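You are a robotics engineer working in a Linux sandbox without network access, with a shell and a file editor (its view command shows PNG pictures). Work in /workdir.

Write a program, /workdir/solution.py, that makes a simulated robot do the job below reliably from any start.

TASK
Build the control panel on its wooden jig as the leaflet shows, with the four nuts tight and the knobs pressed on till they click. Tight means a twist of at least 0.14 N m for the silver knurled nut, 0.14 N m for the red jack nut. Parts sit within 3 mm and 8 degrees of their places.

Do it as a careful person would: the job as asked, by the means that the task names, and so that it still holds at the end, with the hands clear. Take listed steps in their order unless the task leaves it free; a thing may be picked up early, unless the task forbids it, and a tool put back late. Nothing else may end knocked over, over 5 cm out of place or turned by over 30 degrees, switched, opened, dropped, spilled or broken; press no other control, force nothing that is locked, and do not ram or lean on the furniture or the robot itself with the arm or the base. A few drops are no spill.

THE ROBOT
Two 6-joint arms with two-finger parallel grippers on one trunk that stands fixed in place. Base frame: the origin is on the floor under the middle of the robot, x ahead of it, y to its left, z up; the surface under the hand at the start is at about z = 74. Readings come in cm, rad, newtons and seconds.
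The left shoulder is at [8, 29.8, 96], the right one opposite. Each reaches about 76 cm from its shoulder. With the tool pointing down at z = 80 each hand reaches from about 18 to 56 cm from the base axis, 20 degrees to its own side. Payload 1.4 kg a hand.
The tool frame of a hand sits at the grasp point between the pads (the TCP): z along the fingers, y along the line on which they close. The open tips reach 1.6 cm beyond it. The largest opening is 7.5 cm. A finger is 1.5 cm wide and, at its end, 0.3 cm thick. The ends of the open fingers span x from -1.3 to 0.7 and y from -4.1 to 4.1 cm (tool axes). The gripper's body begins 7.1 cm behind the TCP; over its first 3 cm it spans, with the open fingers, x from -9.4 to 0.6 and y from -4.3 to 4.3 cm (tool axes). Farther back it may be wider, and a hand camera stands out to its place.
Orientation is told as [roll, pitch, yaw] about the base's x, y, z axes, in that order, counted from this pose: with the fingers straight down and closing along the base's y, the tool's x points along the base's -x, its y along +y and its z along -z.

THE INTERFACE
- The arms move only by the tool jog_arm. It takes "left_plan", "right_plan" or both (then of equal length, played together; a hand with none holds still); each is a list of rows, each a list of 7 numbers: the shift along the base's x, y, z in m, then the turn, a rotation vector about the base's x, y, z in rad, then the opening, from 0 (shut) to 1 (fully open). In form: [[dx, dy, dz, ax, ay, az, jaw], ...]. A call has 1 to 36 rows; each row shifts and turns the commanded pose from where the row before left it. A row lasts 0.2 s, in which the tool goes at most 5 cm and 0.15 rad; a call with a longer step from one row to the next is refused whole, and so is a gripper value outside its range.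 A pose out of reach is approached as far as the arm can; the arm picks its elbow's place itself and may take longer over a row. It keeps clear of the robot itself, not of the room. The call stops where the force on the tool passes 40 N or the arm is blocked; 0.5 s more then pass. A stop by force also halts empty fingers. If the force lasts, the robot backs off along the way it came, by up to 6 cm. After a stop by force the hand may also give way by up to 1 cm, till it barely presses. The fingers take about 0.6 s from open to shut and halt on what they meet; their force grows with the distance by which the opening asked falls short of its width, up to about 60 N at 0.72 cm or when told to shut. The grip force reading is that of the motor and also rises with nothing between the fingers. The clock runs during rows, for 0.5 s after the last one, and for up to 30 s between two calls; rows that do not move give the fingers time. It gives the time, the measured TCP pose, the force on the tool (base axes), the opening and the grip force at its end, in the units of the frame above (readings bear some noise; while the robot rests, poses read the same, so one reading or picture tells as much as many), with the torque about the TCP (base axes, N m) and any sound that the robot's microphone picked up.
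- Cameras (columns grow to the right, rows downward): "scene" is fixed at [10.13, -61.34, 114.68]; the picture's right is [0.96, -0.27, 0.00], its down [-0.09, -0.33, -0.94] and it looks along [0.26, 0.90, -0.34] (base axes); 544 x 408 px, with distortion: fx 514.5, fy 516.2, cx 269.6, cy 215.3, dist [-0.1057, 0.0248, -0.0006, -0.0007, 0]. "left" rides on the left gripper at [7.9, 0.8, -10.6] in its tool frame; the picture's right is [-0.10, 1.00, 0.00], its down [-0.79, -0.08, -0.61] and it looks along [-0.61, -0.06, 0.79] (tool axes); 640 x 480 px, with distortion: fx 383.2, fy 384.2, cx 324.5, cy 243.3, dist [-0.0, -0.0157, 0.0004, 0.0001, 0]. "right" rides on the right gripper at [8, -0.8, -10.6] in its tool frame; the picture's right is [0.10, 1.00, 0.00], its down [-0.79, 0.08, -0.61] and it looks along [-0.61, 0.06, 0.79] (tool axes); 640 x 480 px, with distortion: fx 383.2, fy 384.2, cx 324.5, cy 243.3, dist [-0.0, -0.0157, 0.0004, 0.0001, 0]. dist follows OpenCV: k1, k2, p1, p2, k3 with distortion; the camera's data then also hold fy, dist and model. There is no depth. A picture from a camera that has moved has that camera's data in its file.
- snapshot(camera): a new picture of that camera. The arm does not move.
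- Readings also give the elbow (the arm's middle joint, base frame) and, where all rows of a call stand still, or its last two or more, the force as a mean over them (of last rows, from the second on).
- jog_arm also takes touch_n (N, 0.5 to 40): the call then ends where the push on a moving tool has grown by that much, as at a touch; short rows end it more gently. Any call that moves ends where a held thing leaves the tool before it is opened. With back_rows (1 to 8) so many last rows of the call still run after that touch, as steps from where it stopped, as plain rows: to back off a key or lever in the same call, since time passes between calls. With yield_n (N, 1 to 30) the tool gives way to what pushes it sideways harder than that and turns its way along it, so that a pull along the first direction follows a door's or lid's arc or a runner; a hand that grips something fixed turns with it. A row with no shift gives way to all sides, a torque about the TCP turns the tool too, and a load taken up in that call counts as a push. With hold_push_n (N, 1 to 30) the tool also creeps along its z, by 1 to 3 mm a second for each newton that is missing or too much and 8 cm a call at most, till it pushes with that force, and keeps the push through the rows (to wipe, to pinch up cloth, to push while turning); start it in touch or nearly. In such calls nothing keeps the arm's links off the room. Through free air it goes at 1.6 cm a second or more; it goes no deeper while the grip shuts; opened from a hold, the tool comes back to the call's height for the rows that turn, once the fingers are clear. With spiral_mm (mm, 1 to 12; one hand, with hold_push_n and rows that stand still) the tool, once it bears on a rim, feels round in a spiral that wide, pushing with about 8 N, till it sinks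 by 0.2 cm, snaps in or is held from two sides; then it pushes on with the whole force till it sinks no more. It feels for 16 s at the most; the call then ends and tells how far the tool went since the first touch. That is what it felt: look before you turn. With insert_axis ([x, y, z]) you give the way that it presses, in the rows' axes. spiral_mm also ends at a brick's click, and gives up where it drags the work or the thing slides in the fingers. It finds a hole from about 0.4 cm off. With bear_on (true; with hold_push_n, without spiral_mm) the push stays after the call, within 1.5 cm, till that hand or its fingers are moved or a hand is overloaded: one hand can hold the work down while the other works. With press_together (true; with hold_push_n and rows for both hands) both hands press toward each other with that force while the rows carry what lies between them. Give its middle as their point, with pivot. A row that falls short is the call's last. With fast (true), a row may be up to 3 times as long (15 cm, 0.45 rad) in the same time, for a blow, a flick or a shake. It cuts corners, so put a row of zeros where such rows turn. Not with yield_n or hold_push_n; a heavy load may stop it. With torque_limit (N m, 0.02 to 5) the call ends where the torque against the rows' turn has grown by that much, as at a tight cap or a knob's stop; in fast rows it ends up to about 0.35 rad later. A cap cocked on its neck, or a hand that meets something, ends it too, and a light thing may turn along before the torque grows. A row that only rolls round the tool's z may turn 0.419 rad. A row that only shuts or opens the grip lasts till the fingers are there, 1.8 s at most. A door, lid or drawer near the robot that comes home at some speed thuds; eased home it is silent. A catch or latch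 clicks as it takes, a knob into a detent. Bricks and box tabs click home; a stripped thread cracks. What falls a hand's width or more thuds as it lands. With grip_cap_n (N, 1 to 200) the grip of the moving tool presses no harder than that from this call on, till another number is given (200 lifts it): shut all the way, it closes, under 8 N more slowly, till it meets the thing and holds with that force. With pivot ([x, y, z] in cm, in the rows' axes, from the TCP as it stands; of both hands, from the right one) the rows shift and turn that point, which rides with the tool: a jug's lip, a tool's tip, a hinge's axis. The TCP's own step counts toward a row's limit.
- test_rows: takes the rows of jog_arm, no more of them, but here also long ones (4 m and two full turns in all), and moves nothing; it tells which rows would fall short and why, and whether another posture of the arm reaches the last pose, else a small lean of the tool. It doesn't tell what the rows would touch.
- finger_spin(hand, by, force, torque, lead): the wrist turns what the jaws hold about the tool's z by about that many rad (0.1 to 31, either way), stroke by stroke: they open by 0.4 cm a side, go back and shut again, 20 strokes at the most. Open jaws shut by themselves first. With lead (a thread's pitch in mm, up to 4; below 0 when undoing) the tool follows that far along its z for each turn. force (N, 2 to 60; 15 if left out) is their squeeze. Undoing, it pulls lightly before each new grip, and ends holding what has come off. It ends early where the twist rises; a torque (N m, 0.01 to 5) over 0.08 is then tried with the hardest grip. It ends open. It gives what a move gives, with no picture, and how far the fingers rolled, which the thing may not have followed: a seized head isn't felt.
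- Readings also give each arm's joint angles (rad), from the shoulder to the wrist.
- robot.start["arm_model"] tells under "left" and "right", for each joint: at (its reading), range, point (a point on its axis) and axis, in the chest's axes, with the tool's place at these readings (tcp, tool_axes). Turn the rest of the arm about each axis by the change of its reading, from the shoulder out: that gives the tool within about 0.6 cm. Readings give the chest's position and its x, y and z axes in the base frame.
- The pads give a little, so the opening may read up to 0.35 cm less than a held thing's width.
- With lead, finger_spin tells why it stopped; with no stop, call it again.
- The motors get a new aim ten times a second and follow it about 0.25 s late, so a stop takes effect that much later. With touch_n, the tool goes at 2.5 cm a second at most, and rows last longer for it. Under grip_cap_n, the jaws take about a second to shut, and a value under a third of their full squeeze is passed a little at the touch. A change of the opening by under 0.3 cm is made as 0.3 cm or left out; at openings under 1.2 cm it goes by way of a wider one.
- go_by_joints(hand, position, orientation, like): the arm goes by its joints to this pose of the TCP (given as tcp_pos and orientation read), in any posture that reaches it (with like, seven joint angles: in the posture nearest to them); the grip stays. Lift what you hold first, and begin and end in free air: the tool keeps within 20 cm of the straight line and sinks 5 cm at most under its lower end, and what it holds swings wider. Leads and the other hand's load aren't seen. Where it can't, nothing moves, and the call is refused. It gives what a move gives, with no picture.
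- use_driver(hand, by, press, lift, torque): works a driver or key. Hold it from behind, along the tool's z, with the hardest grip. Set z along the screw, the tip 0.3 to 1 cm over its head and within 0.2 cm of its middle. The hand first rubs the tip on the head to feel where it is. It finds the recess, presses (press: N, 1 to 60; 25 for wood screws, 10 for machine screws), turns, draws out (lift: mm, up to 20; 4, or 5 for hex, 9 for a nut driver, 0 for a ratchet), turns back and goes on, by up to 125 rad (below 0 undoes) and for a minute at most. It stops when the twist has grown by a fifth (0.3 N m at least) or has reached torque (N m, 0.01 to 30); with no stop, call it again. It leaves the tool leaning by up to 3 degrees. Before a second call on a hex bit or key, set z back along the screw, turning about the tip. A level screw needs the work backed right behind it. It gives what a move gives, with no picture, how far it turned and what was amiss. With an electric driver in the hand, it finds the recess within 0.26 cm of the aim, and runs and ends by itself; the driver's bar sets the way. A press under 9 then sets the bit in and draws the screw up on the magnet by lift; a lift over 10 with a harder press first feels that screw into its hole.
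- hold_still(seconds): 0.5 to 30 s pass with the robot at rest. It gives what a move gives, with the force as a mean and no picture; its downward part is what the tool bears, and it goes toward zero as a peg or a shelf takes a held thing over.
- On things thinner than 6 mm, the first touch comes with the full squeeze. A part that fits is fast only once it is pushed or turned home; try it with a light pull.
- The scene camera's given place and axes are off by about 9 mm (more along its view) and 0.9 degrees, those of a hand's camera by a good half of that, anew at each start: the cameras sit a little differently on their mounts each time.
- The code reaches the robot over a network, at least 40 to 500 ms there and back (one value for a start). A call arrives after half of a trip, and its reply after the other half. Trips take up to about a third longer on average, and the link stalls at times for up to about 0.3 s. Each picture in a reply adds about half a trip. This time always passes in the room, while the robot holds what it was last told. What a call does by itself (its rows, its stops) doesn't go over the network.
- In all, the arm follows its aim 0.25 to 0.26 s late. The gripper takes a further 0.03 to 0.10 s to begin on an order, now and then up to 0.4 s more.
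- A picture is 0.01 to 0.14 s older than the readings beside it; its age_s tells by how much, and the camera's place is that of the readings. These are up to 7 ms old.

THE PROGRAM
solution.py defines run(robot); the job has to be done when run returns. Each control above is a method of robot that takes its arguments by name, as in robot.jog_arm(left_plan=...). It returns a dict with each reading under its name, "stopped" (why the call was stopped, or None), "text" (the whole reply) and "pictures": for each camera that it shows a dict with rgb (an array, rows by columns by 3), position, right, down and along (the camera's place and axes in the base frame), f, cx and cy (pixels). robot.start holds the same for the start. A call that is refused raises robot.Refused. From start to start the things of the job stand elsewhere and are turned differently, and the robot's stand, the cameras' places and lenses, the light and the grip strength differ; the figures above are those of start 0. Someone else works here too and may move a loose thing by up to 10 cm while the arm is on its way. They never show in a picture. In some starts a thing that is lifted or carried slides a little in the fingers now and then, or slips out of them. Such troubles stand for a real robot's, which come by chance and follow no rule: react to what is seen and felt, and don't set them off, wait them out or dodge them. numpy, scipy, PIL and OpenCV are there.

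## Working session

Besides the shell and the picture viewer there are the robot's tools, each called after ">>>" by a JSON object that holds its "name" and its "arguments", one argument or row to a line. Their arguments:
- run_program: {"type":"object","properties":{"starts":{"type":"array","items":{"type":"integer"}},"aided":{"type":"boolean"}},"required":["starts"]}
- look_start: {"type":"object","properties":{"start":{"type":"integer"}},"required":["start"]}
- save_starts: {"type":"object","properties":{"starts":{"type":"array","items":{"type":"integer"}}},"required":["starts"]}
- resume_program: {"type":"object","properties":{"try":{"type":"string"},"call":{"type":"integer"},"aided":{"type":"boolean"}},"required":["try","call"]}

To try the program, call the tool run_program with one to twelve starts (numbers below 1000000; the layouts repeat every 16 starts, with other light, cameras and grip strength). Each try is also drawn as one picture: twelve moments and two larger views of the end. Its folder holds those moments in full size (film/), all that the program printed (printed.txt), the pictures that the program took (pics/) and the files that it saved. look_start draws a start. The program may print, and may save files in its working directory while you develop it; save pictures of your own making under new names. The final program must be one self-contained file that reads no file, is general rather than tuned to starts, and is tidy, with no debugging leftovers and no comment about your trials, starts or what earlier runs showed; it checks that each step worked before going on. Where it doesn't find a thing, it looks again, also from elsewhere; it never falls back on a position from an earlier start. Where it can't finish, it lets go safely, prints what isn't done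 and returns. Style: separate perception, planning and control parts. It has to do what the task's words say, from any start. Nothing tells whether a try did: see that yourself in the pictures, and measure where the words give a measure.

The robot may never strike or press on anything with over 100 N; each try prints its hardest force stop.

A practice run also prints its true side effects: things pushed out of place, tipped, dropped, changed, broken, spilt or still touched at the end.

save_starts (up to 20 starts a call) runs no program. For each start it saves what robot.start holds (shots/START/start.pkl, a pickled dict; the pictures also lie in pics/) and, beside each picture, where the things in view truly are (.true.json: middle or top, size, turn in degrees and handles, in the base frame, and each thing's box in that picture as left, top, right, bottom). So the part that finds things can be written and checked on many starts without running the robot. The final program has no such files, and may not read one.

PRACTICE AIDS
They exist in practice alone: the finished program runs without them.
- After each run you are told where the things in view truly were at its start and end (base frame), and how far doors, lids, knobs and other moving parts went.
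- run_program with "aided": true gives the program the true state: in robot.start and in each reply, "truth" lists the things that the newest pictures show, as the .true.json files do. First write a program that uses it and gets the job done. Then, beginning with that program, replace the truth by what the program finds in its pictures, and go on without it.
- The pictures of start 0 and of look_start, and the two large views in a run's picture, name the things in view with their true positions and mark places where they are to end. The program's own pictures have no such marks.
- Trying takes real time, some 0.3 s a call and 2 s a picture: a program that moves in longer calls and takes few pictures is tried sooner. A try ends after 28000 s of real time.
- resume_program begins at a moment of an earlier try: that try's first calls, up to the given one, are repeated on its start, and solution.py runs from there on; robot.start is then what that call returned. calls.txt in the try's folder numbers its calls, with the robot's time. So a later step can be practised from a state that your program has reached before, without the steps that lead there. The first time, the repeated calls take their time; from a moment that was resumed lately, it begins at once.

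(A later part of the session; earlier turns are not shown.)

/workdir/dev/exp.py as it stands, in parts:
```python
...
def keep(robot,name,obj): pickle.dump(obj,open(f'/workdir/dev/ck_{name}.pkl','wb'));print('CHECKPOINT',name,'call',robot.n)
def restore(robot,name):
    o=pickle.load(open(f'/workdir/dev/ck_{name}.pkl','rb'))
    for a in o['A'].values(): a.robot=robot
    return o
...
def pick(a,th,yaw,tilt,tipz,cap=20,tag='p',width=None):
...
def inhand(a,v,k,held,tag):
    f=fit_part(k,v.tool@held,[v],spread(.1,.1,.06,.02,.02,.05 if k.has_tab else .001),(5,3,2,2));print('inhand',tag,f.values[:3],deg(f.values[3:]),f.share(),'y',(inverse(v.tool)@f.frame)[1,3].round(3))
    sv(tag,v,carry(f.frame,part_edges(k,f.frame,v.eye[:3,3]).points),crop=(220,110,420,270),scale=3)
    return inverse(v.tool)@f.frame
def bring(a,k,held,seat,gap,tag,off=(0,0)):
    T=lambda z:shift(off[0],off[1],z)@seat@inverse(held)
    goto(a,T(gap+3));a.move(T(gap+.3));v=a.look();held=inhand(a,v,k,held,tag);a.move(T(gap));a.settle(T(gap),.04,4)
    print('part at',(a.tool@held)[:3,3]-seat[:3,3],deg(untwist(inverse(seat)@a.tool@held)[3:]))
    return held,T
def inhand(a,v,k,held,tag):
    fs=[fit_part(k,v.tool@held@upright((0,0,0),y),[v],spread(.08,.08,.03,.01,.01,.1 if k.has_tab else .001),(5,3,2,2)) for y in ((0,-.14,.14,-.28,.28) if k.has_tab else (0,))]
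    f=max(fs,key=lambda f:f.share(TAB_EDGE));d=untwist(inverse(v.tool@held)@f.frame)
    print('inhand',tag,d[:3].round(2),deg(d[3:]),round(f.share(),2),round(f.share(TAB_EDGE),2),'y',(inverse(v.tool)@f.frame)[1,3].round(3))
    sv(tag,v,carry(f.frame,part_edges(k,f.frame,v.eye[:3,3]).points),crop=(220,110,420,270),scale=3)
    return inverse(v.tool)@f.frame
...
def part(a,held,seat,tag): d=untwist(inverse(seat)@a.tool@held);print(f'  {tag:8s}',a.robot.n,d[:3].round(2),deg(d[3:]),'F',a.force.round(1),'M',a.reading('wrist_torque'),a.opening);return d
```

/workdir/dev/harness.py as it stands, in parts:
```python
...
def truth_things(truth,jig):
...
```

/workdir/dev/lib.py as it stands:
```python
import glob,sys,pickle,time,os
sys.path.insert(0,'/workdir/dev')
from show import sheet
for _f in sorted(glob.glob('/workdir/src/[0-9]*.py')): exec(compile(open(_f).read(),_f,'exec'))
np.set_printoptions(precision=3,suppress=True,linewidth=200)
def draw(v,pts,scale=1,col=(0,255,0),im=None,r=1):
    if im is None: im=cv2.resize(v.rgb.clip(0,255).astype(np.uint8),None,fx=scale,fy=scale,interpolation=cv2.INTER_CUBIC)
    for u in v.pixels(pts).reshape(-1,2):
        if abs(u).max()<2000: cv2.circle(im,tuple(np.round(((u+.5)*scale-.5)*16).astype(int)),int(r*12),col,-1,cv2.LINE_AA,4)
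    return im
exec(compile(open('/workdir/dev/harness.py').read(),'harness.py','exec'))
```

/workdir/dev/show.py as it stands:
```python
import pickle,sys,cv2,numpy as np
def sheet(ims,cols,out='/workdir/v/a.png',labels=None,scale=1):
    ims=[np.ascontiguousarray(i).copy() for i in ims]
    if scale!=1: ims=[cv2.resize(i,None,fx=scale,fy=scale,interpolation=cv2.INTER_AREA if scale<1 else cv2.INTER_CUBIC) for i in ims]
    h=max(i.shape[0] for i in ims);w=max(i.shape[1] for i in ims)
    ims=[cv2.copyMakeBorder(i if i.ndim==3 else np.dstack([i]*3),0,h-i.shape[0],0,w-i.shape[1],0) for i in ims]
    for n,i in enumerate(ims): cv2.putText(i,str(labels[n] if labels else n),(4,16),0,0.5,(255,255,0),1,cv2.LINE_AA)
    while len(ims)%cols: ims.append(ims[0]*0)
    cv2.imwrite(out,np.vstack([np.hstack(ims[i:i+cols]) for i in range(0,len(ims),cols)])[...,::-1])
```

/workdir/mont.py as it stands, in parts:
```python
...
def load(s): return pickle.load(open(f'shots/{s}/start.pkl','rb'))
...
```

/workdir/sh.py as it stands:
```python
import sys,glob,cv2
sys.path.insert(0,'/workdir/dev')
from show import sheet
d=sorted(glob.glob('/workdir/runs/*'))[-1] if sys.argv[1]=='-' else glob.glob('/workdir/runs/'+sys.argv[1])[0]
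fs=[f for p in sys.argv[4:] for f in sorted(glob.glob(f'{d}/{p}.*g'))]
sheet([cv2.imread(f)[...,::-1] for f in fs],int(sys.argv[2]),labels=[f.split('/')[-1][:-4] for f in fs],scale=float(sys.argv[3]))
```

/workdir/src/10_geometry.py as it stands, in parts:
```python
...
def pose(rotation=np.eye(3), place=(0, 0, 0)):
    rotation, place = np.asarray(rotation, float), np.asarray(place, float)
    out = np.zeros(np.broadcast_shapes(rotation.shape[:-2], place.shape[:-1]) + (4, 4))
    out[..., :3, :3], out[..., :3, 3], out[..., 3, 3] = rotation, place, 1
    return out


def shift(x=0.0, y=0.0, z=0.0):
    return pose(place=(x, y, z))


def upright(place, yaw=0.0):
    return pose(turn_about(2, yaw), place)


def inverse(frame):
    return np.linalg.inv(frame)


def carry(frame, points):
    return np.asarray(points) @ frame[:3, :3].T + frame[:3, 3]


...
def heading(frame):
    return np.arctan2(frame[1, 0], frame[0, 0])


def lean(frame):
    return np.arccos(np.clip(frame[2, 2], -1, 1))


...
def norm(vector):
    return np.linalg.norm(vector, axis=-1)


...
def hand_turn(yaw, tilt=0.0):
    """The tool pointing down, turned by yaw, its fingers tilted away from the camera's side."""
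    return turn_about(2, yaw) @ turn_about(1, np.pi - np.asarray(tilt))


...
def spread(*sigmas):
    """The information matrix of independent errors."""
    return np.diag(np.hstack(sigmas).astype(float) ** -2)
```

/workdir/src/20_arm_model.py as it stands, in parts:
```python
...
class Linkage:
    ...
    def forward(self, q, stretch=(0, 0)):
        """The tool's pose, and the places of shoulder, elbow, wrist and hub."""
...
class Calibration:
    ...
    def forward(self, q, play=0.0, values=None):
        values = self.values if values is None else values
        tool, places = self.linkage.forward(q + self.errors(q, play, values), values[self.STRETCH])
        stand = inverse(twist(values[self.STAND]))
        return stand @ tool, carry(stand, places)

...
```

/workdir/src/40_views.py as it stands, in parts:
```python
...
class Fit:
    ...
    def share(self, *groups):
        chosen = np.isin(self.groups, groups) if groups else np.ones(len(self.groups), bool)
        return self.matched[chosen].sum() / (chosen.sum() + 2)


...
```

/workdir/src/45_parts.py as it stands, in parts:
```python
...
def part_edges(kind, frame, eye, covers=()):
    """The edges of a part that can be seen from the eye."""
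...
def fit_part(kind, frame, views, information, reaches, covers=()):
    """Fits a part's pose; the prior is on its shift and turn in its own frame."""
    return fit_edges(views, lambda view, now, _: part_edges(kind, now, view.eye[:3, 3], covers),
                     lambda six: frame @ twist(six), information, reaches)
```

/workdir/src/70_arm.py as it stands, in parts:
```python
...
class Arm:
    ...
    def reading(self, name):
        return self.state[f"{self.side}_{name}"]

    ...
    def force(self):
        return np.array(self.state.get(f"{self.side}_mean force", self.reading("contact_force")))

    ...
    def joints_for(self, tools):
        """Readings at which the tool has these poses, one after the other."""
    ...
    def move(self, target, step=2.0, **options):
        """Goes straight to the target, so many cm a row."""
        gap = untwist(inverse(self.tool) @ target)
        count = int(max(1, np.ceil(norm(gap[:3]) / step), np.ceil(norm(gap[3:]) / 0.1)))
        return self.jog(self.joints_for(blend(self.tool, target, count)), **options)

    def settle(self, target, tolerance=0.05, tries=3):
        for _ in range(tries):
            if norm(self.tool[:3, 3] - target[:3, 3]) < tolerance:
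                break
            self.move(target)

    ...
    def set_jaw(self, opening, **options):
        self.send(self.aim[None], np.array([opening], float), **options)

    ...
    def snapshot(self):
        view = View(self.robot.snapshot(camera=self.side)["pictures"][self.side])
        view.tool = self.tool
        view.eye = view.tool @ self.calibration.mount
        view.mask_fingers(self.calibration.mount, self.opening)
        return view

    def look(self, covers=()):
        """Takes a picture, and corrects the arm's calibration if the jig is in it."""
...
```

View /workdir/v/a.png

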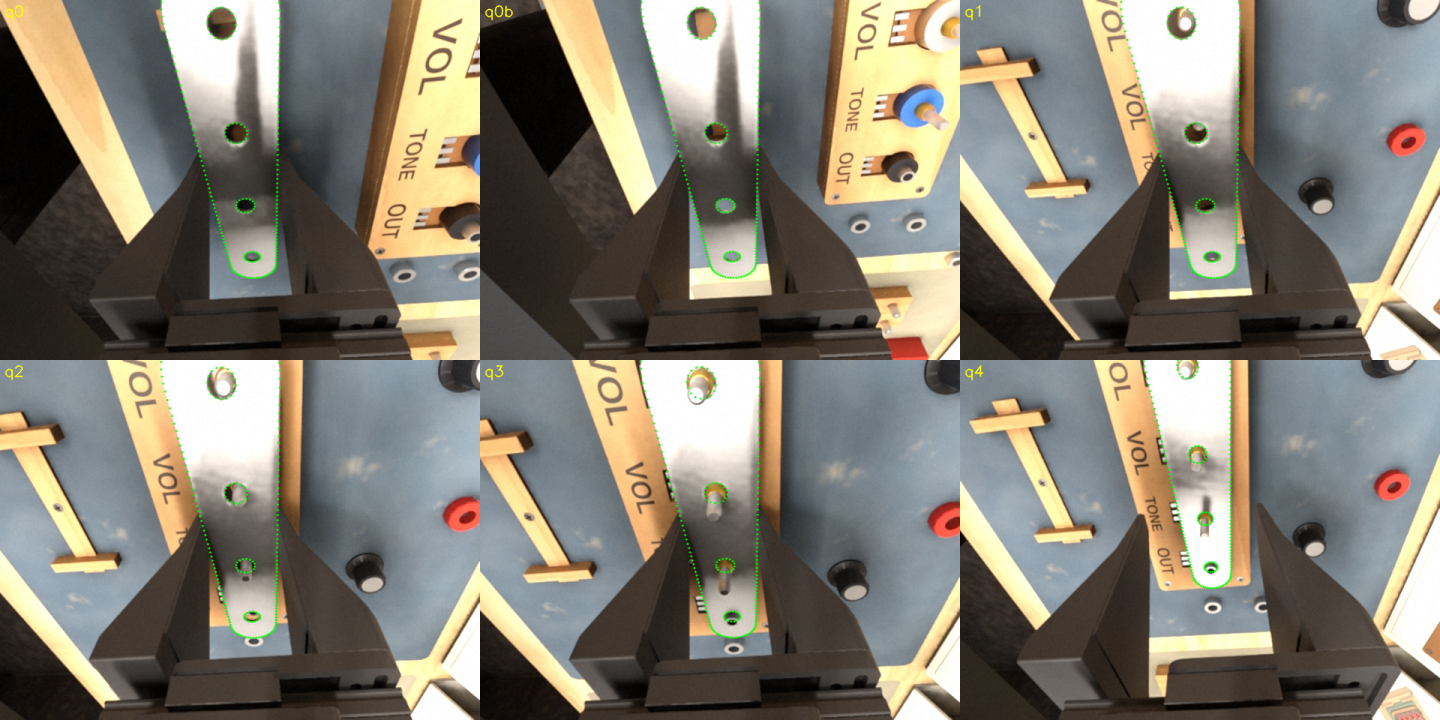

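```bash
cd /workdir; cat >> dev/exp.py <<'EOF'
def spin(a,axis,held,y0,y1,z0,z1,**k):
    n=int(np.ceil(abs(y1-y0)/.12));t=np.arange(1,n+1)/n
    return a.jog(a.joints_for(upright(np.c_[axis[0]+0*t,axis[1]+0*t,z0+(z1-z0)*t],y0+(y1-y0)*t)@inverse(held)),**k)
def nutfit(a,k,axis,tag,cov=()):
    v=a.look(cov);fs=[fit_part(k,upright((axis[0],axis[1],z)),[v],spread(.03,.03,.2,.02,.02,.001),(4,3,2),cov) for z in(1.05,1.25,1.45)];f=max(fs,key=lambda f:f.share())
    print('  seen nut',v.on_jig,f.frame[:3,3]-[axis[0],axis[1],0],deg(lean(f.frame)),round(f.share(),2));sv(tag,v,carry(f.frame,part_edges(k,f.frame,v.eye[:3,3]).points),crop=(220,110,420,270),scale=3)
    return f.frame
def tz(a,near):
    T=truth_things(a.robot.truth,(38.1,5));t=min(T,key=lambda t:norm(t.place-near)+9*(t.kind not in(SILVER_NUT,RED_NUT,KNOB)));return t.place,deg(heading(t.frame))
EOF
cat > solution.py <<'EOF'
import sys; sys.path.insert(0,'/workdir/dev')
from exp import *
def run(robot):
    robot=Spy(robot);c=restore(robot,'c');A=c['A'];things=c['things'];a=A['left'];robot.n=182;cov=things[:5]
    th=things[5];th.frame=upright(th.place,np.radians(-60));held=pick(a,th,-60,20,.2,tag='n0');ax=POCKETS[0,:2]
    seat=upright((*ax,1.0),.2);held,T=bring(a,th.kind,held,seat,2.2,'n1')
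    for z in(1.2,.6,.4,.2):a.move(T(z),step=.3,touching=True);part(a,held,seat,f'down{z}')
    z=1.2
    for i in range(16):
        s=spin(a,ax,held,.2,-1.4,z,z-.02,touching=True,torque_limit=.2);d=part(a,held,seat,f'turn{i}');y=.2+d[5]
        if i%2==0 or s: nutfit(a,th.kind,ax,f'm{i:02}');print('   truth',tz(a,seat[:3,3]))
        a.set_jaw(2.5);z=max(z-.02,.95)
        spin(a,ax,held,y,.2,z,z+.1)
        if s: break
        a.set_jaw(0)
    a.move(T(6));keep(robot,'d',dict(A=A,things=things))
EOF
```

```text
(no output)
```

>>> {"name": "resume_program", "arguments": {
  "try": "009_start1",
  "call": 182,
  "aided": true
}}

```text
start 1: the program ran to its end; ended at 423 s after 103 calls; force stops 0; side effects: none; picture: runs/010_start1/film.png
truly, at the start (base frame, cm): large volume potentiometer middle [28.6, 19.2, 75.8], turned -40.0 degrees; large volume potentiometer middle [47.6, 23.7, 75.8], turned 153.0 degrees; blue tone potentiometer middle [45.4, 4.2, 75.8], turned 82.0 degrees; black jack socket middle [48.5, 17.4, 75.0], turned 115.0 degrees; tapered control panel middle [27.1, 2.8, 75.1], turned -91.0 degrees; silver knurled nut middle [38.4, -9.8, 74.4], turned -130.0 degrees; silver knurled nut middle [43.5, -10.1, 74.4], turned 166.0 degrees; silver knurled nut middle [49.4, -16.4, 74.4], turned 10.0 degrees; red jack nut middle [52.6, 2.4, 74.4], turned 45.0 degrees; black skirted knob middle [47.2, -2.0, 74.9], turned 159.0 degrees; black skirted knob middle [41.2, 22.4, 74.9], turned -114.0 degrees; black skirted knob middle [50.1, 10.8, 74.9], turned 34.0 degrees; green pickup base middle [26.3, -40.5, 76.2], turned -90.0 degrees; grey bar magnet middle [27.5, -56.5, 74.4], turned -90.0 degrees; grey bar magnet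 middle [32.5, -56.5, 74.4], turned -90.0 degrees; steel pole piece middle [32.0, -27.0, 75.8], turned -90.0 degrees
truly, at the end (base frame, cm): large volume potentiometer middle [38.5, 11.6, 77.7], turned -91.0 degrees; large volume potentiometer middle [38.4, 7.3, 77.7], turned -90.0 degrees; blue tone potentiometer middle [38.3, 2.9, 77.7], turned -90.0 degrees; black jack socket middle [38.3, -1.5, 76.9], turned -90.0 degrees; tapered control panel middle [38.9, 5.0, 77.8], turned -91.0 degrees; silver knurled nut middle [39.0, 11.6, 78.1], turned -40.0 degrees; silver knurled nut middle [43.5, -10.1, 74.4], turned 166.0 degrees; silver knurled nut middle [49.4, -16.4, 74.4], turned 10.0 degrees; red jack nut middle [52.6, 2.4, 74.4], turned 45.0 degrees; black skirted knob middle [47.2, -2.0, 74.9], turned 159.0 degrees; black skirted knob middle [50.1, 10.8, 74.9], turned 34.0 degrees; green pickup base middle [26.3, -40.5, 76.2], turned -90.0 degrees; steel pole piece middle [32.0, -27.0, 75.8], turned -90.0 degrees; grey bar magnet middle [27.5, -56.5, 74.4], turned -90.0 degrees; grey bar magnet middle [32.5, -56.5, 74.4], turned -90.0 degrees; steel pole piece middle [36.0, -27.0, 75.8], turned -90.0 degrees
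.4] F [-1.7  1.   6.8] M [-0.02, -0.01, 0.02] 1.66
  seen nut True [0.006 0.005 0.904] 0.7 0.27
   truth (array([1. , 6.6, 1.6]), np.float64(-61.0))
  turn1    218 [ 0.12 -0.02  0.24] [ -0.2   0.2 -91.2] F [-1.3  0.   1.8] M [0.0, -0.03, 0.01] 1.73
  turn2    222 [-0.01 -0.06  0.23] [ -0.3   0.  -91.3] F [-1.7 -1.2  1.6] M [-0.01, -0.04, 0.0] 1.66
  seen nut True [ 0.003 -0.005  1.6  ] 0.3 0.76
   truth (array([0.9, 6.6, 1.6]), np.float64(119.0))
  turn3    227 [ 0.02 -0.    0.14] [ -0.3   0.7 -91.1] F [-1.2 -0.6  0.7] M [0.0, 0.01, 0.06] 1.73
  turn4    231 [-0.02 -0.06  0.17] [ -0.    0.  -91.1] F [-1.3  0.1  0.5] M [0.03, -0.03, -0.01] 1.66
  seen nut True [-0.049 -0.01   1.526] 0.8 0.73
   truth (array([0.8, 6.6, 1.5]), np.float64(-62.0))
  turn5    236 [-0.07 -0.15  0.14] [ -0.5   0.1 -91.1] F [-1.4  0.1  0.6] M [0.03, -0.05, 0.04] 1.7
  turn6    240 [-0.04 -0.04  0.12] [ -0.3   0.3 -91.2] F [-1.2 -0.7  2.1] M [-0.01, 0.01, 0.09] 1.66
  seen nut True [-0.025 -0.006  1.458] 0.2 0.65
   truth (array([0.9, 6.6, 1.5]), np.float64(118.0))
  turn7    245 [-0.02 -0.16  0.06] [ -0.5   0.4 -90.9] F [-0.8  0.2  1. ] M [0.08, 0.0, 0.07] 1.73
  turn8    249 [-0.1  -0.21  0.1 ] [ -0.5   0.  -91. ] F [ 0.3 -0.7  0.4] M [0.08, -0.08, 0.06] 1.66
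  seen nut True [-0.049 -0.005  1.413] 0.5 0.71
   truth (array([0.8, 6.6, 1.4]), np.float64(-61.0))
  turn9    254 [-0.01  0.03  0.09] [ -0.1   0.3 -91.2] F [-0.2 -0.3 -0.1] M [0.02, -0.03, 0.08] 1.73
  turn10   258 [-0.01 -0.15  0.07] [ -0.4  -0.3 -90.7] F [ 0.6 -1.3  4.2] M [0.11, 0.02, 0.08] 1.66
  seen nut True [-0.02  -0.006  1.38 ] 0.4 0.63
   truth (array([0.9, 6.6, 1.4]), np.float64(121.0))
  turn11   263 [-0.16 -0.31  0.08] [ -0.7   0.2 -91.4] F [ 1.2 -1.5  4.2] M [0.0, 0.05, 0.04] 1.66
  turn12   267 [-0.15 -0.45  0.07] [ -1.    0.2 -91.2] F [-0.6 -1.1  1.2] M [0.06, -0.05, 0.04] 1.7
  seen nut True [-0.039 -0.008  1.328] 0.6 0.79
   truth (array([0.8, 6.6, 1.3]), np.float64(-47.0))
  turn13   272 [-0.09 -0.3   0.11] [ -0.5   0.1 -91.3] F [ 0.7 -1.3  4.6] M [0.04, -0.01, 0.1] 1.66
  turn14   276 [-0.06 -0.09  0.06] [ -0.7   0.3 -90.9] F [-0.9 -0.3  5.4] M [0.08, -0.05, 0.09] 1.7
  seen nut True [-0.021 -0.004  1.275] 0.0 0.75
   truth (array([0.9, 6.6, 1.3]), np.float64(137.0))
  turn15   281 [-0.04 -0.19  0.04] [ -0.9   0.1 -90.9] F [-1.   0.   5.3] M [0.12, -0.04, 0.07] 1.66
[285] stopped: stopped in row 3 (left hand): the held thing left the tool; the commanded pose is now the measured one
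CHECKPOINT d call 285
```

```bash
cd /workdir; d=$(ls -d runs/* | tail -1); echo $d; head -22 $d/printed.txt | cut -c1-130; python sh.py - 4 .6 'n*' 'm*'
```

```text
runs/010_start1
fit [ 0.021  0.112  0.042  0.    -0.     0.   ] 0.550561797752809 False
at grasp   195 p [  0.09 -14.15  -0.76] aim-told [ 0.1  -0.03  0.12] F [-0.4  0.3  0.5] M [-0.02, 0.0, -0.01] o 3.33 0.0
shut       196 p [  0.15 -14.16  -0.78] aim-told [ 0.04 -0.02  0.14] F [-0.2 -0.   0.2] M [0.0, -0.02, 0.02] o 1.66 20.0
inhand n0 [-0.02 -0.03 -0.02] [ 0.   0.4 -0. ] 0.6 0.0 y -0.026
inhand n1 [ 0.    0.01 -0.  ] [-0.   0.1  0. ] 0.89 0.0 y -0.011
part at [0.047 0.024 2.216] [ 0.2 -0.1  0.1]
  down1.2  209 [-0.1   0.05  1.29] [-0.2 -0.2  0. ] F [0.6 0.3 0.7] M [0.02, 0.07, -0.03] 1.66
  down0.6  210 [-0.1   0.04  0.6 ] [-0.3 -0.  -0. ] F [-0.6  0.6  0.2] M [0.01, 0.01, -0.01] 1.66
  down0.4  211 [-0.09  0.05  0.55] [-0.3 -0.1 -0.1] F [ 0.2 -0.9  6.1] M [0.05, 0.02, 0.05] 1.66
  down0.2  212 [-0.03  0.04  0.5 ] [-0.2 -0.1 -0.2] F [-2.4  1.7  8.8] M [0.03, -0.07, 0.01] 1.66
  turn0    213 [-0.05 -0.11  0.44] [ -0.1  -0.2 -91.4] F [-1.7  1.   6.8] M [-0.02, -0.01, 0.02] 1.66
  seen nut True [0.006 0.005 0.904] 0.7 0.27
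   truth (array([1. , 6.6, 1.6]), np.float64(-61.0))
  turn1    218 [ 0.12 -0.02  0.24] [ -0.2   0.2 -91.2] F [-1.3  0.   1.8] M [0.0, -0.03, 0.01] 1.73
  turn2    222 [-0.01 -0.06  0.23] [ -0.3   0.  -91.3] F [-1.7 -1.2  1.6] M [-0.01, -0.04, 0.0] 1.66
  seen nut True [ 0.003 -0.005  1.6  ] 0.3 0.76
   truth (array([0.9, 6.6, 1.6]), np.float64(119.0))
  turn3    227 [ 0.02 -0.    0.14] [ -0.3   0.7 -91.1] F [-1.2 -0.6  0.7] M [0.0, 0.01, 0.06] 1.73
  turn4    231 [-0.02 -0.06  0.17] [ -0.    0.  -91.1] F [-1.3  0.1  0.5] M [0.03, -0.03, -0.01] 1.66
  seen nut True [-0.049 -0.01   1.526] 0.8 0.73
   truth (array([0.8, 6.6, 1.5]), np.float64(-62.0))
  turn5    236 [-0.07 -0.15  0.14] [ -0.5   0.1 -91.1] F [-1.4  0.1  0.6] M [0.03, -0.05, 0.04] 1.7
```

View /workdir/v/a.png

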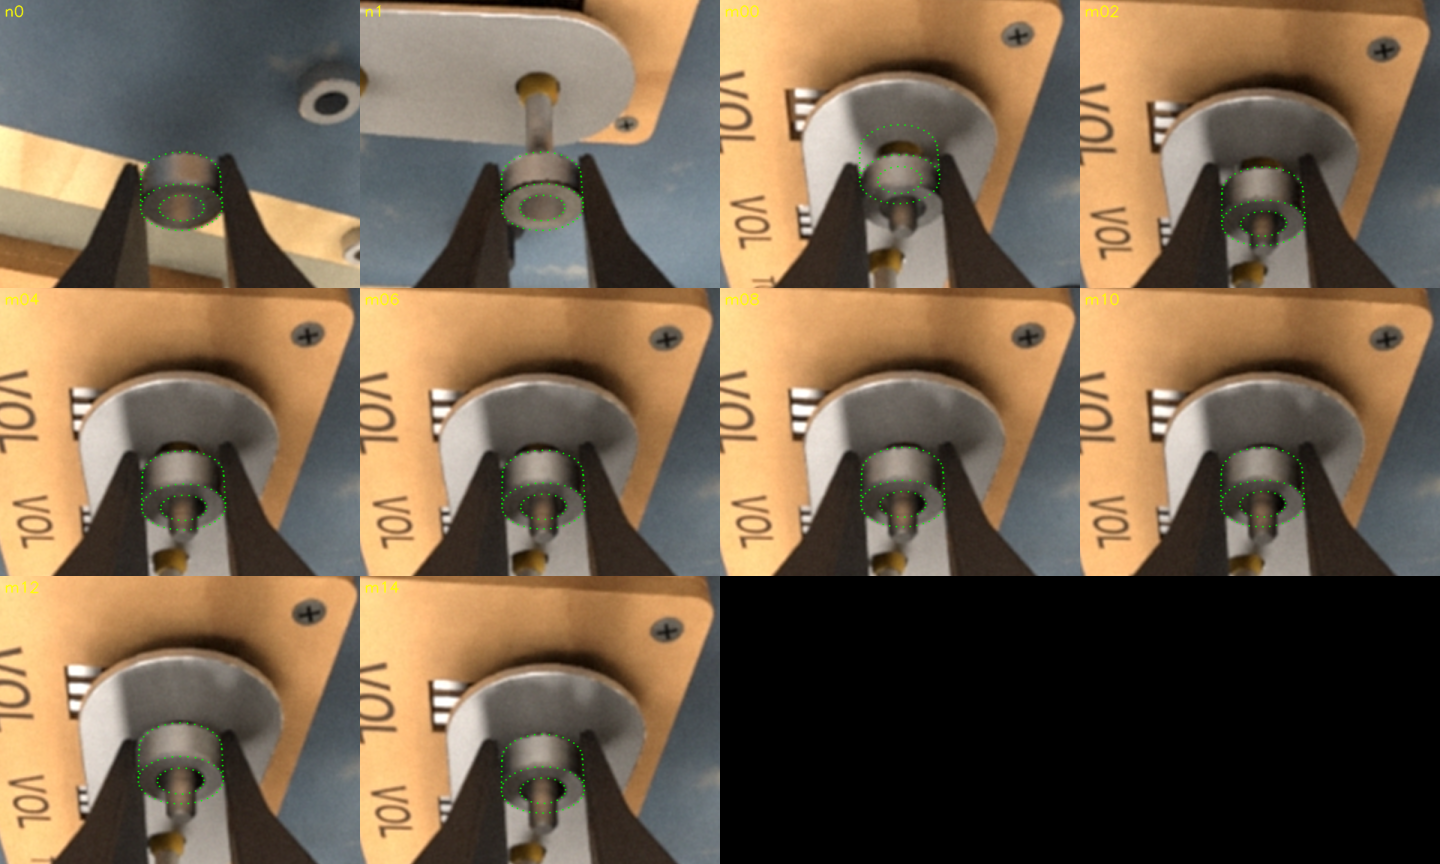

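```bash
cd /workdir; cat >> dev/exp.py <<'EOF'
def restore(robot,name,n=0,fresh=False):
    o=pickle.load(open(f'/workdir/dev/ck_{name}.pkl','rb'));robot.n=n
    for a in o['A'].values():
        a.robot=robot
        if fresh: a.state.update(robot.start);a.aim=a.linkage.forward(a.q+a.lag)[0]
    return o
def holdat(tilt,tipz,x=.1):
    R=hand_turn(0,np.radians(tilt));return inverse(pose(R,np.array([0,0,tipz])-R@[x,0,TIP]))
EOF
cat > solution.py <<'EOF'
import sys; sys.path.insert(0,'/workdir/dev')
from exp import *
def run(robot):
    robot=Spy(robot);c=restore(robot,'d',283,True);A=c['A'];things=c['things'];a=A['left'];a.lag*=0;a.jaw=2.5
    th=things[5];ax=POCKETS[0,:2];seat=upright((*ax,1.0),.2);held=holdat(20,.36);z=1.2
    a.settle(upright((*ax,z),.2)@inverse(held),.02);cap=20;n=0
    for i in range(22):
        part(a,held,seat,'open');a.set_jaw(0,grip_cap_n=cap);M=[]
        if i<6: s=spin(a,ax,held,.2,-1.4,z,z-.03,touching=True);M.append(a.reading('wrist_torque')[2])
        else:
            for k in range(8):
                spin(a,ax,held,.2-.2*k,-.2*k,z,z,touching=True);M.append(a.reading('wrist_torque')[2])
                if M[-1]>.6: break
        d=part(a,held,seat,f'turn{i}');y=.2+d[5];a.set_jaw(2.5)
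        if i%2 or i>5: robot.snapshot(camera='left')
        print('   M',M,'cap',cap,'truth',tz(a,seat[:3,3]));z=max(z-.03,1.0)
        spin(a,ax,held,y,.2,z,z)
        if max(M)>.15:
            n+=1;cap=[20,20,30,45,60,60][n]
            if n==5: break
    a.move(shift(z=6)@a.tool);keep(robot,'e',dict(A=A,things=things))
EOF
```

```text
(no output)
```

>>> {"name": "resume_program", "arguments": {
  "try": "010_start1",
  "call": 283,
  "aided": true
}}

```text
start 1: the program ran to its end; ended at 605 s after 127 calls; force stops 0; side effects: none; picture: runs/011_start1/film.png
truly, at the start (base frame, cm): large volume potentiometer middle [28.6, 19.2, 75.8], turned -40.0 degrees; large volume potentiometer middle [47.6, 23.7, 75.8], turned 153.0 degrees; blue tone potentiometer middle [45.4, 4.2, 75.8], turned 82.0 degrees; black jack socket middle [48.5, 17.4, 75.0], turned 115.0 degrees; tapered control panel middle [27.1, 2.8, 75.1], turned -91.0 degrees; silver knurled nut middle [38.4, -9.8, 74.4], turned -130.0 degrees; silver knurled nut middle [43.5, -10.1, 74.4], turned 166.0 degrees; silver knurled nut middle [49.4, -16.4, 74.4], turned 10.0 degrees; red jack nut middle [52.6, 2.4, 74.4], turned 45.0 degrees; black skirted knob middle [47.2, -2.0, 74.9], turned 159.0 degrees; black skirted knob middle [41.2, 22.4, 74.9], turned -114.0 degrees; black skirted knob middle [50.1, 10.8, 74.9], turned 34.0 degrees; green pickup base middle [26.3, -40.5, 76.2], turned -90.0 degrees; grey bar magnet middle [27.5, -56.5, 74.4], turned -90.0 degrees; grey bar magnet middle [32.5, -56.5, 74.4], turned -90.0 degrees; steel pole piece middle [32.0, -27.0, 75.8], turned -90.0 degrees
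truly, at the end (base frame, cm): large volume potentiometer middle [38.4, 11.6, 77.7], turned -92.0 degrees; large volume potentiometer middle [38.4, 7.2, 77.7], turned -89.0 degrees; blue tone potentiometer middle [38.4, 2.8, 77.7], turned -90.0 degrees; black jack socket middle [38.4, -1.6, 76.9], turned -90.0 degrees; tapered control panel middle [39.0, 4.9, 77.4], turned -89.0 degrees; silver knurled nut middle [38.9, 11.6, 77.9], turned -133.0 degrees; silver knurled nut middle [43.5, -10.1, 74.4], turned 166.0 degrees; silver knurled nut middle [49.4, -16.4, 74.4], turned 10.0 degrees; red jack nut middle [52.6, 2.4, 74.4], turned 45.0 degrees; black skirted knob middle [47.2, -2.0, 74.9], turned 159.0 degrees; black skirted knob middle [50.1, 10.8, 74.9], turned 34.0 degrees; green pickup base middle [26.3, -40.5, 76.2], turned -90.0 degrees; steel pole piece middle [32.0, -27.0, 75.8], turned -90.0 degrees; grey bar magnet middle [27.5, -56.5, 74.4], turned -90.0 degrees; grey bar magnet middle [32.5, -56.5, 74.4], turned -90.0 degrees; steel pole piece middle [36.0, -27.0, 75.8], turned -90.0 degrees
float64(-116.0))
  open     313 [-0.02  0.1   0.04] [ 0.1 -0.1  0.1] F [ 1.6 -1.5  0.2] M [0.04, 0.03, -0.05] 2.5
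  turn6    322 [-0.03 -0.05 -0.03] [  0.2   0.3 -91.2] F [-1.7  0.  -0.5] M [-0.01, -0.02, 0.02] 1.66
   M [0.04, 0.03, -0.02, 0.04, -0.01, 0.04, 0.03, 0.02] cap 20 truth (array([0.8, 6.6, 1.1]), np.float64(154.0))
  open     325 [-0.01 -0.07 -0.08] [ 0.   0.5 -0.1] F [-1.6  1.2  0.1] M [-0.02, -0.01, -0.05] 2.46
  turn7    334 [-0.   -0.11  0.02] [  0.2  -0.3 -91.2] F [-1.5 -0.7 -0.1] M [0.04, -0.04, 0.06] 1.7
   M [0.02, 0.07, 0.08, 0.04, 0.01, 0.02, 0.07, 0.06] cap 20 truth (array([0.9, 6.6, 1. ]), np.float64(64.0))
  open     337 [ 0.06 -0.    0.12] [-0.1 -0.2 -0.2] F [-1.5  1.   0.3] M [0.0, -0.03, 0.01] 2.5
  turn8    346 [ 0.08  0.1  -0.  ] [  0.6   0.3 -90.6] F [-1.1  0.4 -0.1] M [0.01, -0.01, 0.1] 1.66
   M [0.04, 0.05, 0.08, 0.09, 0.11, 0.12, 0.05, 0.1] cap 20 truth (array([0.9, 6.6, 1. ]), np.float64(18.0))
  open     349 [-0.09  0.01  0.06] [ 0.1 -0.   0.2] F [-0.7 -0.2 -0.3] M [0.02, -0.02, -0.03] 2.5
  turn9    358 [ 0.07  0.08 -0.04] [  0.6   0.  -91. ] F [-0.8  0.7 -0.4] M [0.02, -0.01, 0.05] 1.66
   M [0.03, 0.09, 0.12, 0.1, 0.22, 0.15, 0.11, 0.05] cap 20 truth (array([1. , 6.6, 1. ]), np.float64(-27.0))
  open     361 [ 0.   -0.05  0.06] [-0.3 -0.   0. ] F [ 0.1  0.7 -0.1] M [-0.05, 0.01, -0.05] 2.46
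  turn10   370 [ 0.07  0.12 -0.06] [  0.3   0.2 -91.2] F [-1.2  0.   0. ] M [0.01, -0.03, 0.0] 1.66
   M [0.02, 0.04, 0.11, 0.09, 0.04, 0.17, 0.13, 0.0] cap 20 truth (array([0.9, 6.6, 1. ]), np.float64(-30.0))
  open     373 [ 0.03 -0.04 -0.01] [ 0.2 -0.  -0.1] F [-1.4  0.1  0. ] M [0.02, 0.01, -0.04] 2.46
  turn11   382 [ 0.07  0.31 -0.04] [  0.3   0.7 -90.2] F [-1.2  0.8  0.3] M [0.05, -0.02, 0.16] 1.7
   M [0.08, 0.07, 0.14, 0.18, 0.11, 0.03, 0.22, 0.16] cap 30 truth (array([0.9, 6.6, 1. ]), np.float64(-44.0))
  open     385 [0.02 0.06 0.01] [-0.   0.1  0.1] F [-1.1  0.4 -0.3] M [0.02, -0.02, -0.05] 2.5
  turn12   394 [0.05 0.17 0.  ] [  0.6   0.7 -89.6] F [-1.8  0.3 -0.1] M [0.04, -0.03, 0.25] 1.66
   M [0.37, 0.25, 0.04, 0.43, 0.26, 0.08, 0.39, 0.25] cap 45 truth (array([0.9, 6.6, 1. ]), np.float64(-44.0))
  open     397 [-0.09  0.02  0.08] [-0.1 -0.1  0.2] F [ 1.   0.3 -0.3] M [-0.03, 0.01, -0.04] 2.46
  turn13   406 [0.02 0.18 0.02] [  0.2   0.6 -89.8] F [-0.7 -0.8 -0.1] M [0.0, 0.02, 0.3] 1.66
   M [0.36, 0.2, 0.04, 0.43, 0.24, 0.07, 0.33, 0.3] cap 60 truth (array([0.9, 6.6, 1. ]), np.float64(-44.0))
CHECKPOINT e call 410
```

```bash
cd /workdir; d=$(ls -d runs/* | tail -1); echo $d; grep -v '  open' $d/printed.txt | sed 's/np.float64//; s/array//' | cut -c1-130
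```

```text
runs/011_start1
  turn0    288 [-0.01 -0.05  0.06] [ -0.2  -0.1 -91.4] F [ 1.4 -0.5 -0.3] M [0.08, 0.02, 0.01] 1.7
   M [0.01] cap 20 truth (([0.9, 6.6, 1.2]), (-40.0))
  turn1    292 [-0.03 -0.1   0.19] [ -0.3  -0.1 -91.5] F [-0.7 -0.3  0. ] M [0.02, -0.01, 0.05] 1.66
   M [0.05] cap 20 truth (([0.8, 6.6, 1.2]), (-130.0))
  turn2    297 [ 0.02 -0.08  0.1 ] [ -0.3  -0.1 -91.5] F [-2.2  0.1  0. ] M [-0.01, -0.02, 0.03] 1.7
   M [0.03] cap 20 truth (([0.8, 6.6, 1.2]), (142.0))
  turn3    301 [-0.01 -0.05  0.06] [ -0.2   0.1 -91.5] F [1.8 0.1 0.6] M [0.04, 0.01, -0.02] 1.66
   M [-0.02] cap 20 truth (([0.8, 6.6, 1.1]), (53.0))
  turn4    306 [-0.08 -0.12  0.08] [ -0.2  -0.1 -91. ] F [-0.3 -1.1  0. ] M [-0.01, -0.03, 0.02] 1.66
   M [0.02] cap 20 truth (([0.8, 6.6, 1.1]), (-28.0))
  turn5    310 [-0.01 -0.06  0.01] [ -0.3   0.1 -91.2] F [-1.1 -0.3  1.6] M [0.04, -0.03, 0.01] 1.7
   M [0.01] cap 20 truth (([0.8, 6.6, 1.1]), (-116.0))
  turn6    322 [-0.03 -0.05 -0.03] [  0.2   0.3 -91.2] F [-1.7  0.  -0.5] M [-0.01, -0.02, 0.02] 1.66
   M [0.04, 0.03, -0.02, 0.04, -0.01, 0.04, 0.03, 0.02] cap 20 truth (([0.8, 6.6, 1.1]), (154.0))
  turn7    334 [-0.   -0.11  0.02] [  0.2  -0.3 -91.2] F [-1.5 -0.7 -0.1] M [0.04, -0.04, 0.06] 1.7
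   M [0.02, 0.07, 0.08, 0.04, 0.01, 0.02, 0.07, 0.06] cap 20 truth (([0.9, 6.6, 1. ]), (64.0))
  turn8    346 [ 0.08  0.1  -0.  ] [  0.6   0.3 -90.6] F [-1.1  0.4 -0.1] M [0.01, -0.01, 0.1] 1.66
   M [0.04, 0.05, 0.08, 0.09, 0.11, 0.12, 0.05, 0.1] cap 20 truth (([0.9, 6.6, 1. ]), (18.0))
  turn9    358 [ 0.07  0.08 -0.04] [  0.6   0.  -91. ] F [-0.8  0.7 -0.4] M [0.02, -0.01, 0.05] 1.66
   M [0.03, 0.09, 0.12, 0.1, 0.22, 0.15, 0.11, 0.05] cap 20 truth (([1. , 6.6, 1. ]), (-27.0))
  turn10   370 [ 0.07  0.12 -0.06] [  0.3   0.2 -91.2] F [-1.2  0.   0. ] M [0.01, -0.03, 0.0] 1.66
   M [0.02, 0.04, 0.11, 0.09, 0.04, 0.17, 0.13, 0.0] cap 20 truth (([0.9, 6.6, 1. ]), (-30.0))
  turn11   382 [ 0.07  0.31 -0.04] [  0.3   0.7 -90.2] F [-1.2  0.8  0.3] M [0.05, -0.02, 0.16] 1.7
   M [0.08, 0.07, 0.14, 0.18, 0.11, 0.03, 0.22, 0.16] cap 30 truth (([0.9, 6.6, 1. ]), (-44.0))
  turn12   394 [0.05 0.17 0.  ] [  0.6   0.7 -89.6] F [-1.8  0.3 -0.1] M [0.04, -0.03, 0.25] 1.66
   M [0.37, 0.25, 0.04, 0.43, 0.26, 0.08, 0.39, 0.25] cap 45 truth (([0.9, 6.6, 1. ]), (-44.0))
  turn13   406 [0.02 0.18 0.02] [  0.2   0.6 -89.8] F [-0.7 -0.8 -0.1] M [0.0, 0.02, 0.3] 1.66
   M [0.36, 0.2, 0.04, 0.43, 0.24, 0.07, 0.33, 0.3] cap 60 truth (([0.9, 6.6, 1. ]), (-44.0))
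CHECKPOINT e call 410
```

```bash
cd /workdir; cat > solution.py <<'EOF'
import sys; sys.path.insert(0,'/workdir/dev')
from exp import *
def run(robot):
    robot=Spy(robot);c=restore(robot,'e',410);A=c['A'];things=c['things'];a=A['left'];cov=things[:5];t0=time.time()
    a.move(shift(z=3)@a.tool)
    th=things[10];th.frame=upright(th.place,np.radians(-30));held=pick(a,th,-30,0,.55,tag='k0',cap=45);ax=POCKETS[0,:2]
    seat=upright((*ax,3.0),-.5);held,T=bring(a,th.kind,held,seat,.3,'k1',(.1,0))
    for z in np.arange(0,-3.2,-.2):
        a.move(T(z),step=.3,touching=True);part(a,held,seat,f'down{z:.1f}')
        if a.force[2]>30: break
    v=a.look(cov);inhand(a,v,KNOB,held,'k2');print('   truth',tz(a,seat[:3,3]))
    a.move(T(-1),touching=True);a.set_jaw(3.5);a.move(T(2.5));v=a.look(cov);sv('k3',v,crop=(220,70,420,230),scale=3);print('   truth',tz(a,seat[:3,3]));a.move(T(6))
    th=things[8];th.frame=upright(th.place,np.radians(-30));held=pick(a,th,-30,25,.3,tag='n0',cap=20);ax=POCKETS[3,:2]
    a.move(shift(z=3)@a.tool)
    seat=upright((*ax,1.0),0);held,T=bring(a,th.kind,held,seat,1.1,'n1',(.15,0))
    for z in(.8,.6,.4):a.move(T(z),step=.3,touching=True);part(a,held,seat,f'down{z}')
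    print(time.time()-t0);z=1.45
    for i in range(22):
        s=spin(a,ax,held,0,-2.0,z,z-.03,touching=True,torque_limit=.25);d=part(a,held,seat,f'turn{i}');y=d[5]
        a.set_jaw(2.9);z=1.7 if i==0 else max(z-.035,1.0)
        if i in(0,1,8) or s: nutfit(a,th.kind,ax,f'm{i:02}');print('   truth',tz(a,seat[:3,3]))
        held=holdat(25,.35);spin(a,ax,held,y,0,z,z)
        if s and y>-.6: break
        a.set_jaw(0,grip_cap_n=20 if i<14 else 45)
    a.set_jaw(2.9);a.move(shift(z=6)@a.tool);print(time.time()-t0)
EOF
```

```text
(no output)
```

>>> {"name": "resume_program", "arguments": {
  "try": "011_start1",
  "call": 410,
  "aided": true
}}

```text
start 1: the program ran to its end; ended at 848 s after 142 calls; force stops 0; side effects: none; picture: runs/012_start1/film.png
truly, at the start (base frame, cm): large volume potentiometer middle [28.6, 19.2, 75.8], turned -40.0 degrees; large volume potentiometer middle [47.6, 23.7, 75.8], turned 153.0 degrees; blue tone potentiometer middle [45.4, 4.2, 75.8], turned 82.0 degrees; black jack socket middle [48.5, 17.4, 75.0], turned 115.0 degrees; tapered control panel middle [27.1, 2.8, 75.1], turned -91.0 degrees; silver knurled nut middle [38.4, -9.8, 74.4], turned -130.0 degrees; silver knurled nut middle [43.5, -10.1, 74.4], turned 166.0 degrees; silver knurled nut middle [49.4, -16.4, 74.4], turned 10.0 degrees; red jack nut middle [52.6, 2.4, 74.4], turned 45.0 degrees; black skirted knob middle [47.2, -2.0, 74.9], turned 159.0 degrees; black skirted knob middle [41.2, 22.4, 74.9], turned -114.0 degrees; black skirted knob middle [50.1, 10.8, 74.9], turned 34.0 degrees; green pickup base middle [26.3, -40.5, 76.2], turned -90.0 degrees; grey bar magnet middle [27.5, -56.5, 74.4], turned -90.0 degrees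; grey bar magnet middle [32.5, -56.5, 74.4], turned -90.0 degrees; steel pole piece middle [32.0, -27.0, 75.8], turned -90.0 degrees
truly, at the end (base frame, cm): large volume potentiometer middle [38.4, 7.2, 77.7], turned -89.0 degrees; blue tone potentiometer middle [38.4, 2.8, 77.7], turned -91.0 degrees; black jack socket middle [38.4, -1.6, 77.0], turned -92.0 degrees; tapered control panel middle [38.9, 4.9, 77.4], turned -90.0 degrees; silver knurled nut middle [43.5, -10.1, 74.4], turned 166.0 degrees; silver knurled nut middle [49.4, -16.4, 74.4], turned 10.0 degrees; red jack nut middle [39.1, -1.6, 77.9], turned 41.0 degrees; black skirted knob middle [47.2, -2.0, 74.9], turned 159.0 degrees; black skirted knob middle [38.9, 11.6, 79.4], turned -110.0 degrees; black skirted knob middle [50.1, 10.8, 74.9], turned 34.0 degrees; green pickup base middle [26.3, -40.5, 76.2], turned -90.0 degrees; steel pole piece middle [40.0, -23.0, 75.8], turned -90.0 degrees; steel pole piece middle [36.0, -23.0, 75.8], turned -90.0 degrees; steel pole piece middle [44.0, -23.0, 75.8], turned -90.0 degrees; steel pole piece middle [32.0, -23.0, 75.8], turned -90.0 degrees; steel pole piece middle [32.0, -27.0, 75.8], turned -90.0 degrees
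2] [-0.1 -0.1 -0.2] F [-0.4  0.4  1. ] M [-0.02, -0.01, -0.04] 2.02
35.94671368598938
  turn0    483 [ 0.03 -0.17  0.51] [   0.4   -0.4 -114.5] F [ 0.6  0.3 -0.3] M [0.0, -0.04, -0.01] 2.02
  seen nut False [ 0.066 -0.038  1.4  ] 1.0 0.73
   truth (array([ 0.9, -6.6,  1.4]), np.float64(49.0))
  turn1    488 [ 0.04 -0.15  0.73] [  -0.2   -0.1 -114.2] F [ 2.3 -1.7  0.8] M [0.01, 0.04, 0.09] 2.02
  seen nut True [ 0.009 -0.01   1.344] 0.7 0.74
   truth (array([ 0.9, -6.6,  1.4]), np.float64(-63.0))
  turn2    493 [-0.04 -0.03  0.66] [   0.1   -0.1 -114.4] F [-3.3  0.7  0.2] M [-0.02, -0.01, 0.03] 2.05
  turn3    497 [0.09 0.01 0.64] [   0.5   -0.2 -114.3] F [-0.9  0.1 -0.7] M [0.0, -0.04, 0.04] 2.02
  turn4    501 [0.08 0.   0.6 ] [   0.1    0.1 -114.1] F [ 0.9 -1.4  0.1] M [-0.01, 0.04, 0.05] 1.98
  turn5    505 [ 0.04 -0.02  0.57] [   0.4    0.4 -114.4] F [-2.5  1.   0.1] M [-0.01, 0.02, 0.04] 1.98
  turn6    509 [ 0.13 -0.03  0.58] [   0.3    0.4 -114.4] F [-2.   0.3 -0.2] M [-0.01, -0.01, 0.04] 2.02
  turn7    513 [0.1  0.06 0.43] [   1.1    0.3 -114.2] F [-1.2  1.5  0.2] M [0.0, -0.06, 0.05] 2.02
  turn8    517 [0.02 0.03 0.34] [   0.6    0.4 -114.4] F [-2.2  0.6  0.3] M [0.01, -0.04, 0.01] 2.02
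  seen nut True [-0.022  0.008  1.119] 0.8 0.77
   truth (array([ 0.9, -6.6,  1.2]), np.float64(-99.0))
  turn9    522 [0.08 0.02 0.37] [   0.6    0.1 -114.2] F [-2.4  2.1  2.6] M [-0.01, -0.02, 0.02] 1.98
  turn10   526 [0.12 0.04 0.37] [   0.7    0.1 -114. ] F [ 1.9 -1.9  1.5] M [0.02, 0.01, 0.06] 2.02
  turn11   530 [ 0.02 -0.09  0.31] [   0.6   -0.3 -114.1] F [-2.3  0.  -0.3] M [0.01, 0.02, 0.04] 2.02
  turn12   534 [0.07 0.01 0.21] [   0.8    0.2 -114.1] F [-1.1  1.3  0.7] M [-0.05, -0.05, 0.04] 2.02
[538] stopped: stopped in row 11 (left hand): the torque grew by the amount asked; the commanded pose is now the measured one
  turn13   538 [-0.19  0.12  0.22] [ -0.5   0.8 -63.1] F [ 1.3 -0.7  1.9] M [0.01, -0.05, 0.02] 2.02
  seen nut True [0.035 0.006 1.064] 1.2 0.79
   truth (array([ 1. , -6.6,  1. ]), np.float64(140.0))
  turn14   543 [0.03 0.1  0.2 ] [  -0.     0.1 -113.7] F [-1.1  0.2 -0.2] M [0.01, 0.01, 0.14] 2.11
[547] stopped: stopped in row 3 (left hand): the torque grew by the amount asked; the commanded pose is now the measured one
  turn15   547 [0.07 0.   0.26] [-0.1 -0.3 -6.8] F [-0.8  0.4  0.1] M [0.02, -0.03, -0.12] 2.05
  seen nut True [ 0.008 -0.024  0.997] 1.6 0.79
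   truth (array([ 1. , -6.6,  1. ]), np.float64(131.0))
116.44441318511963
```

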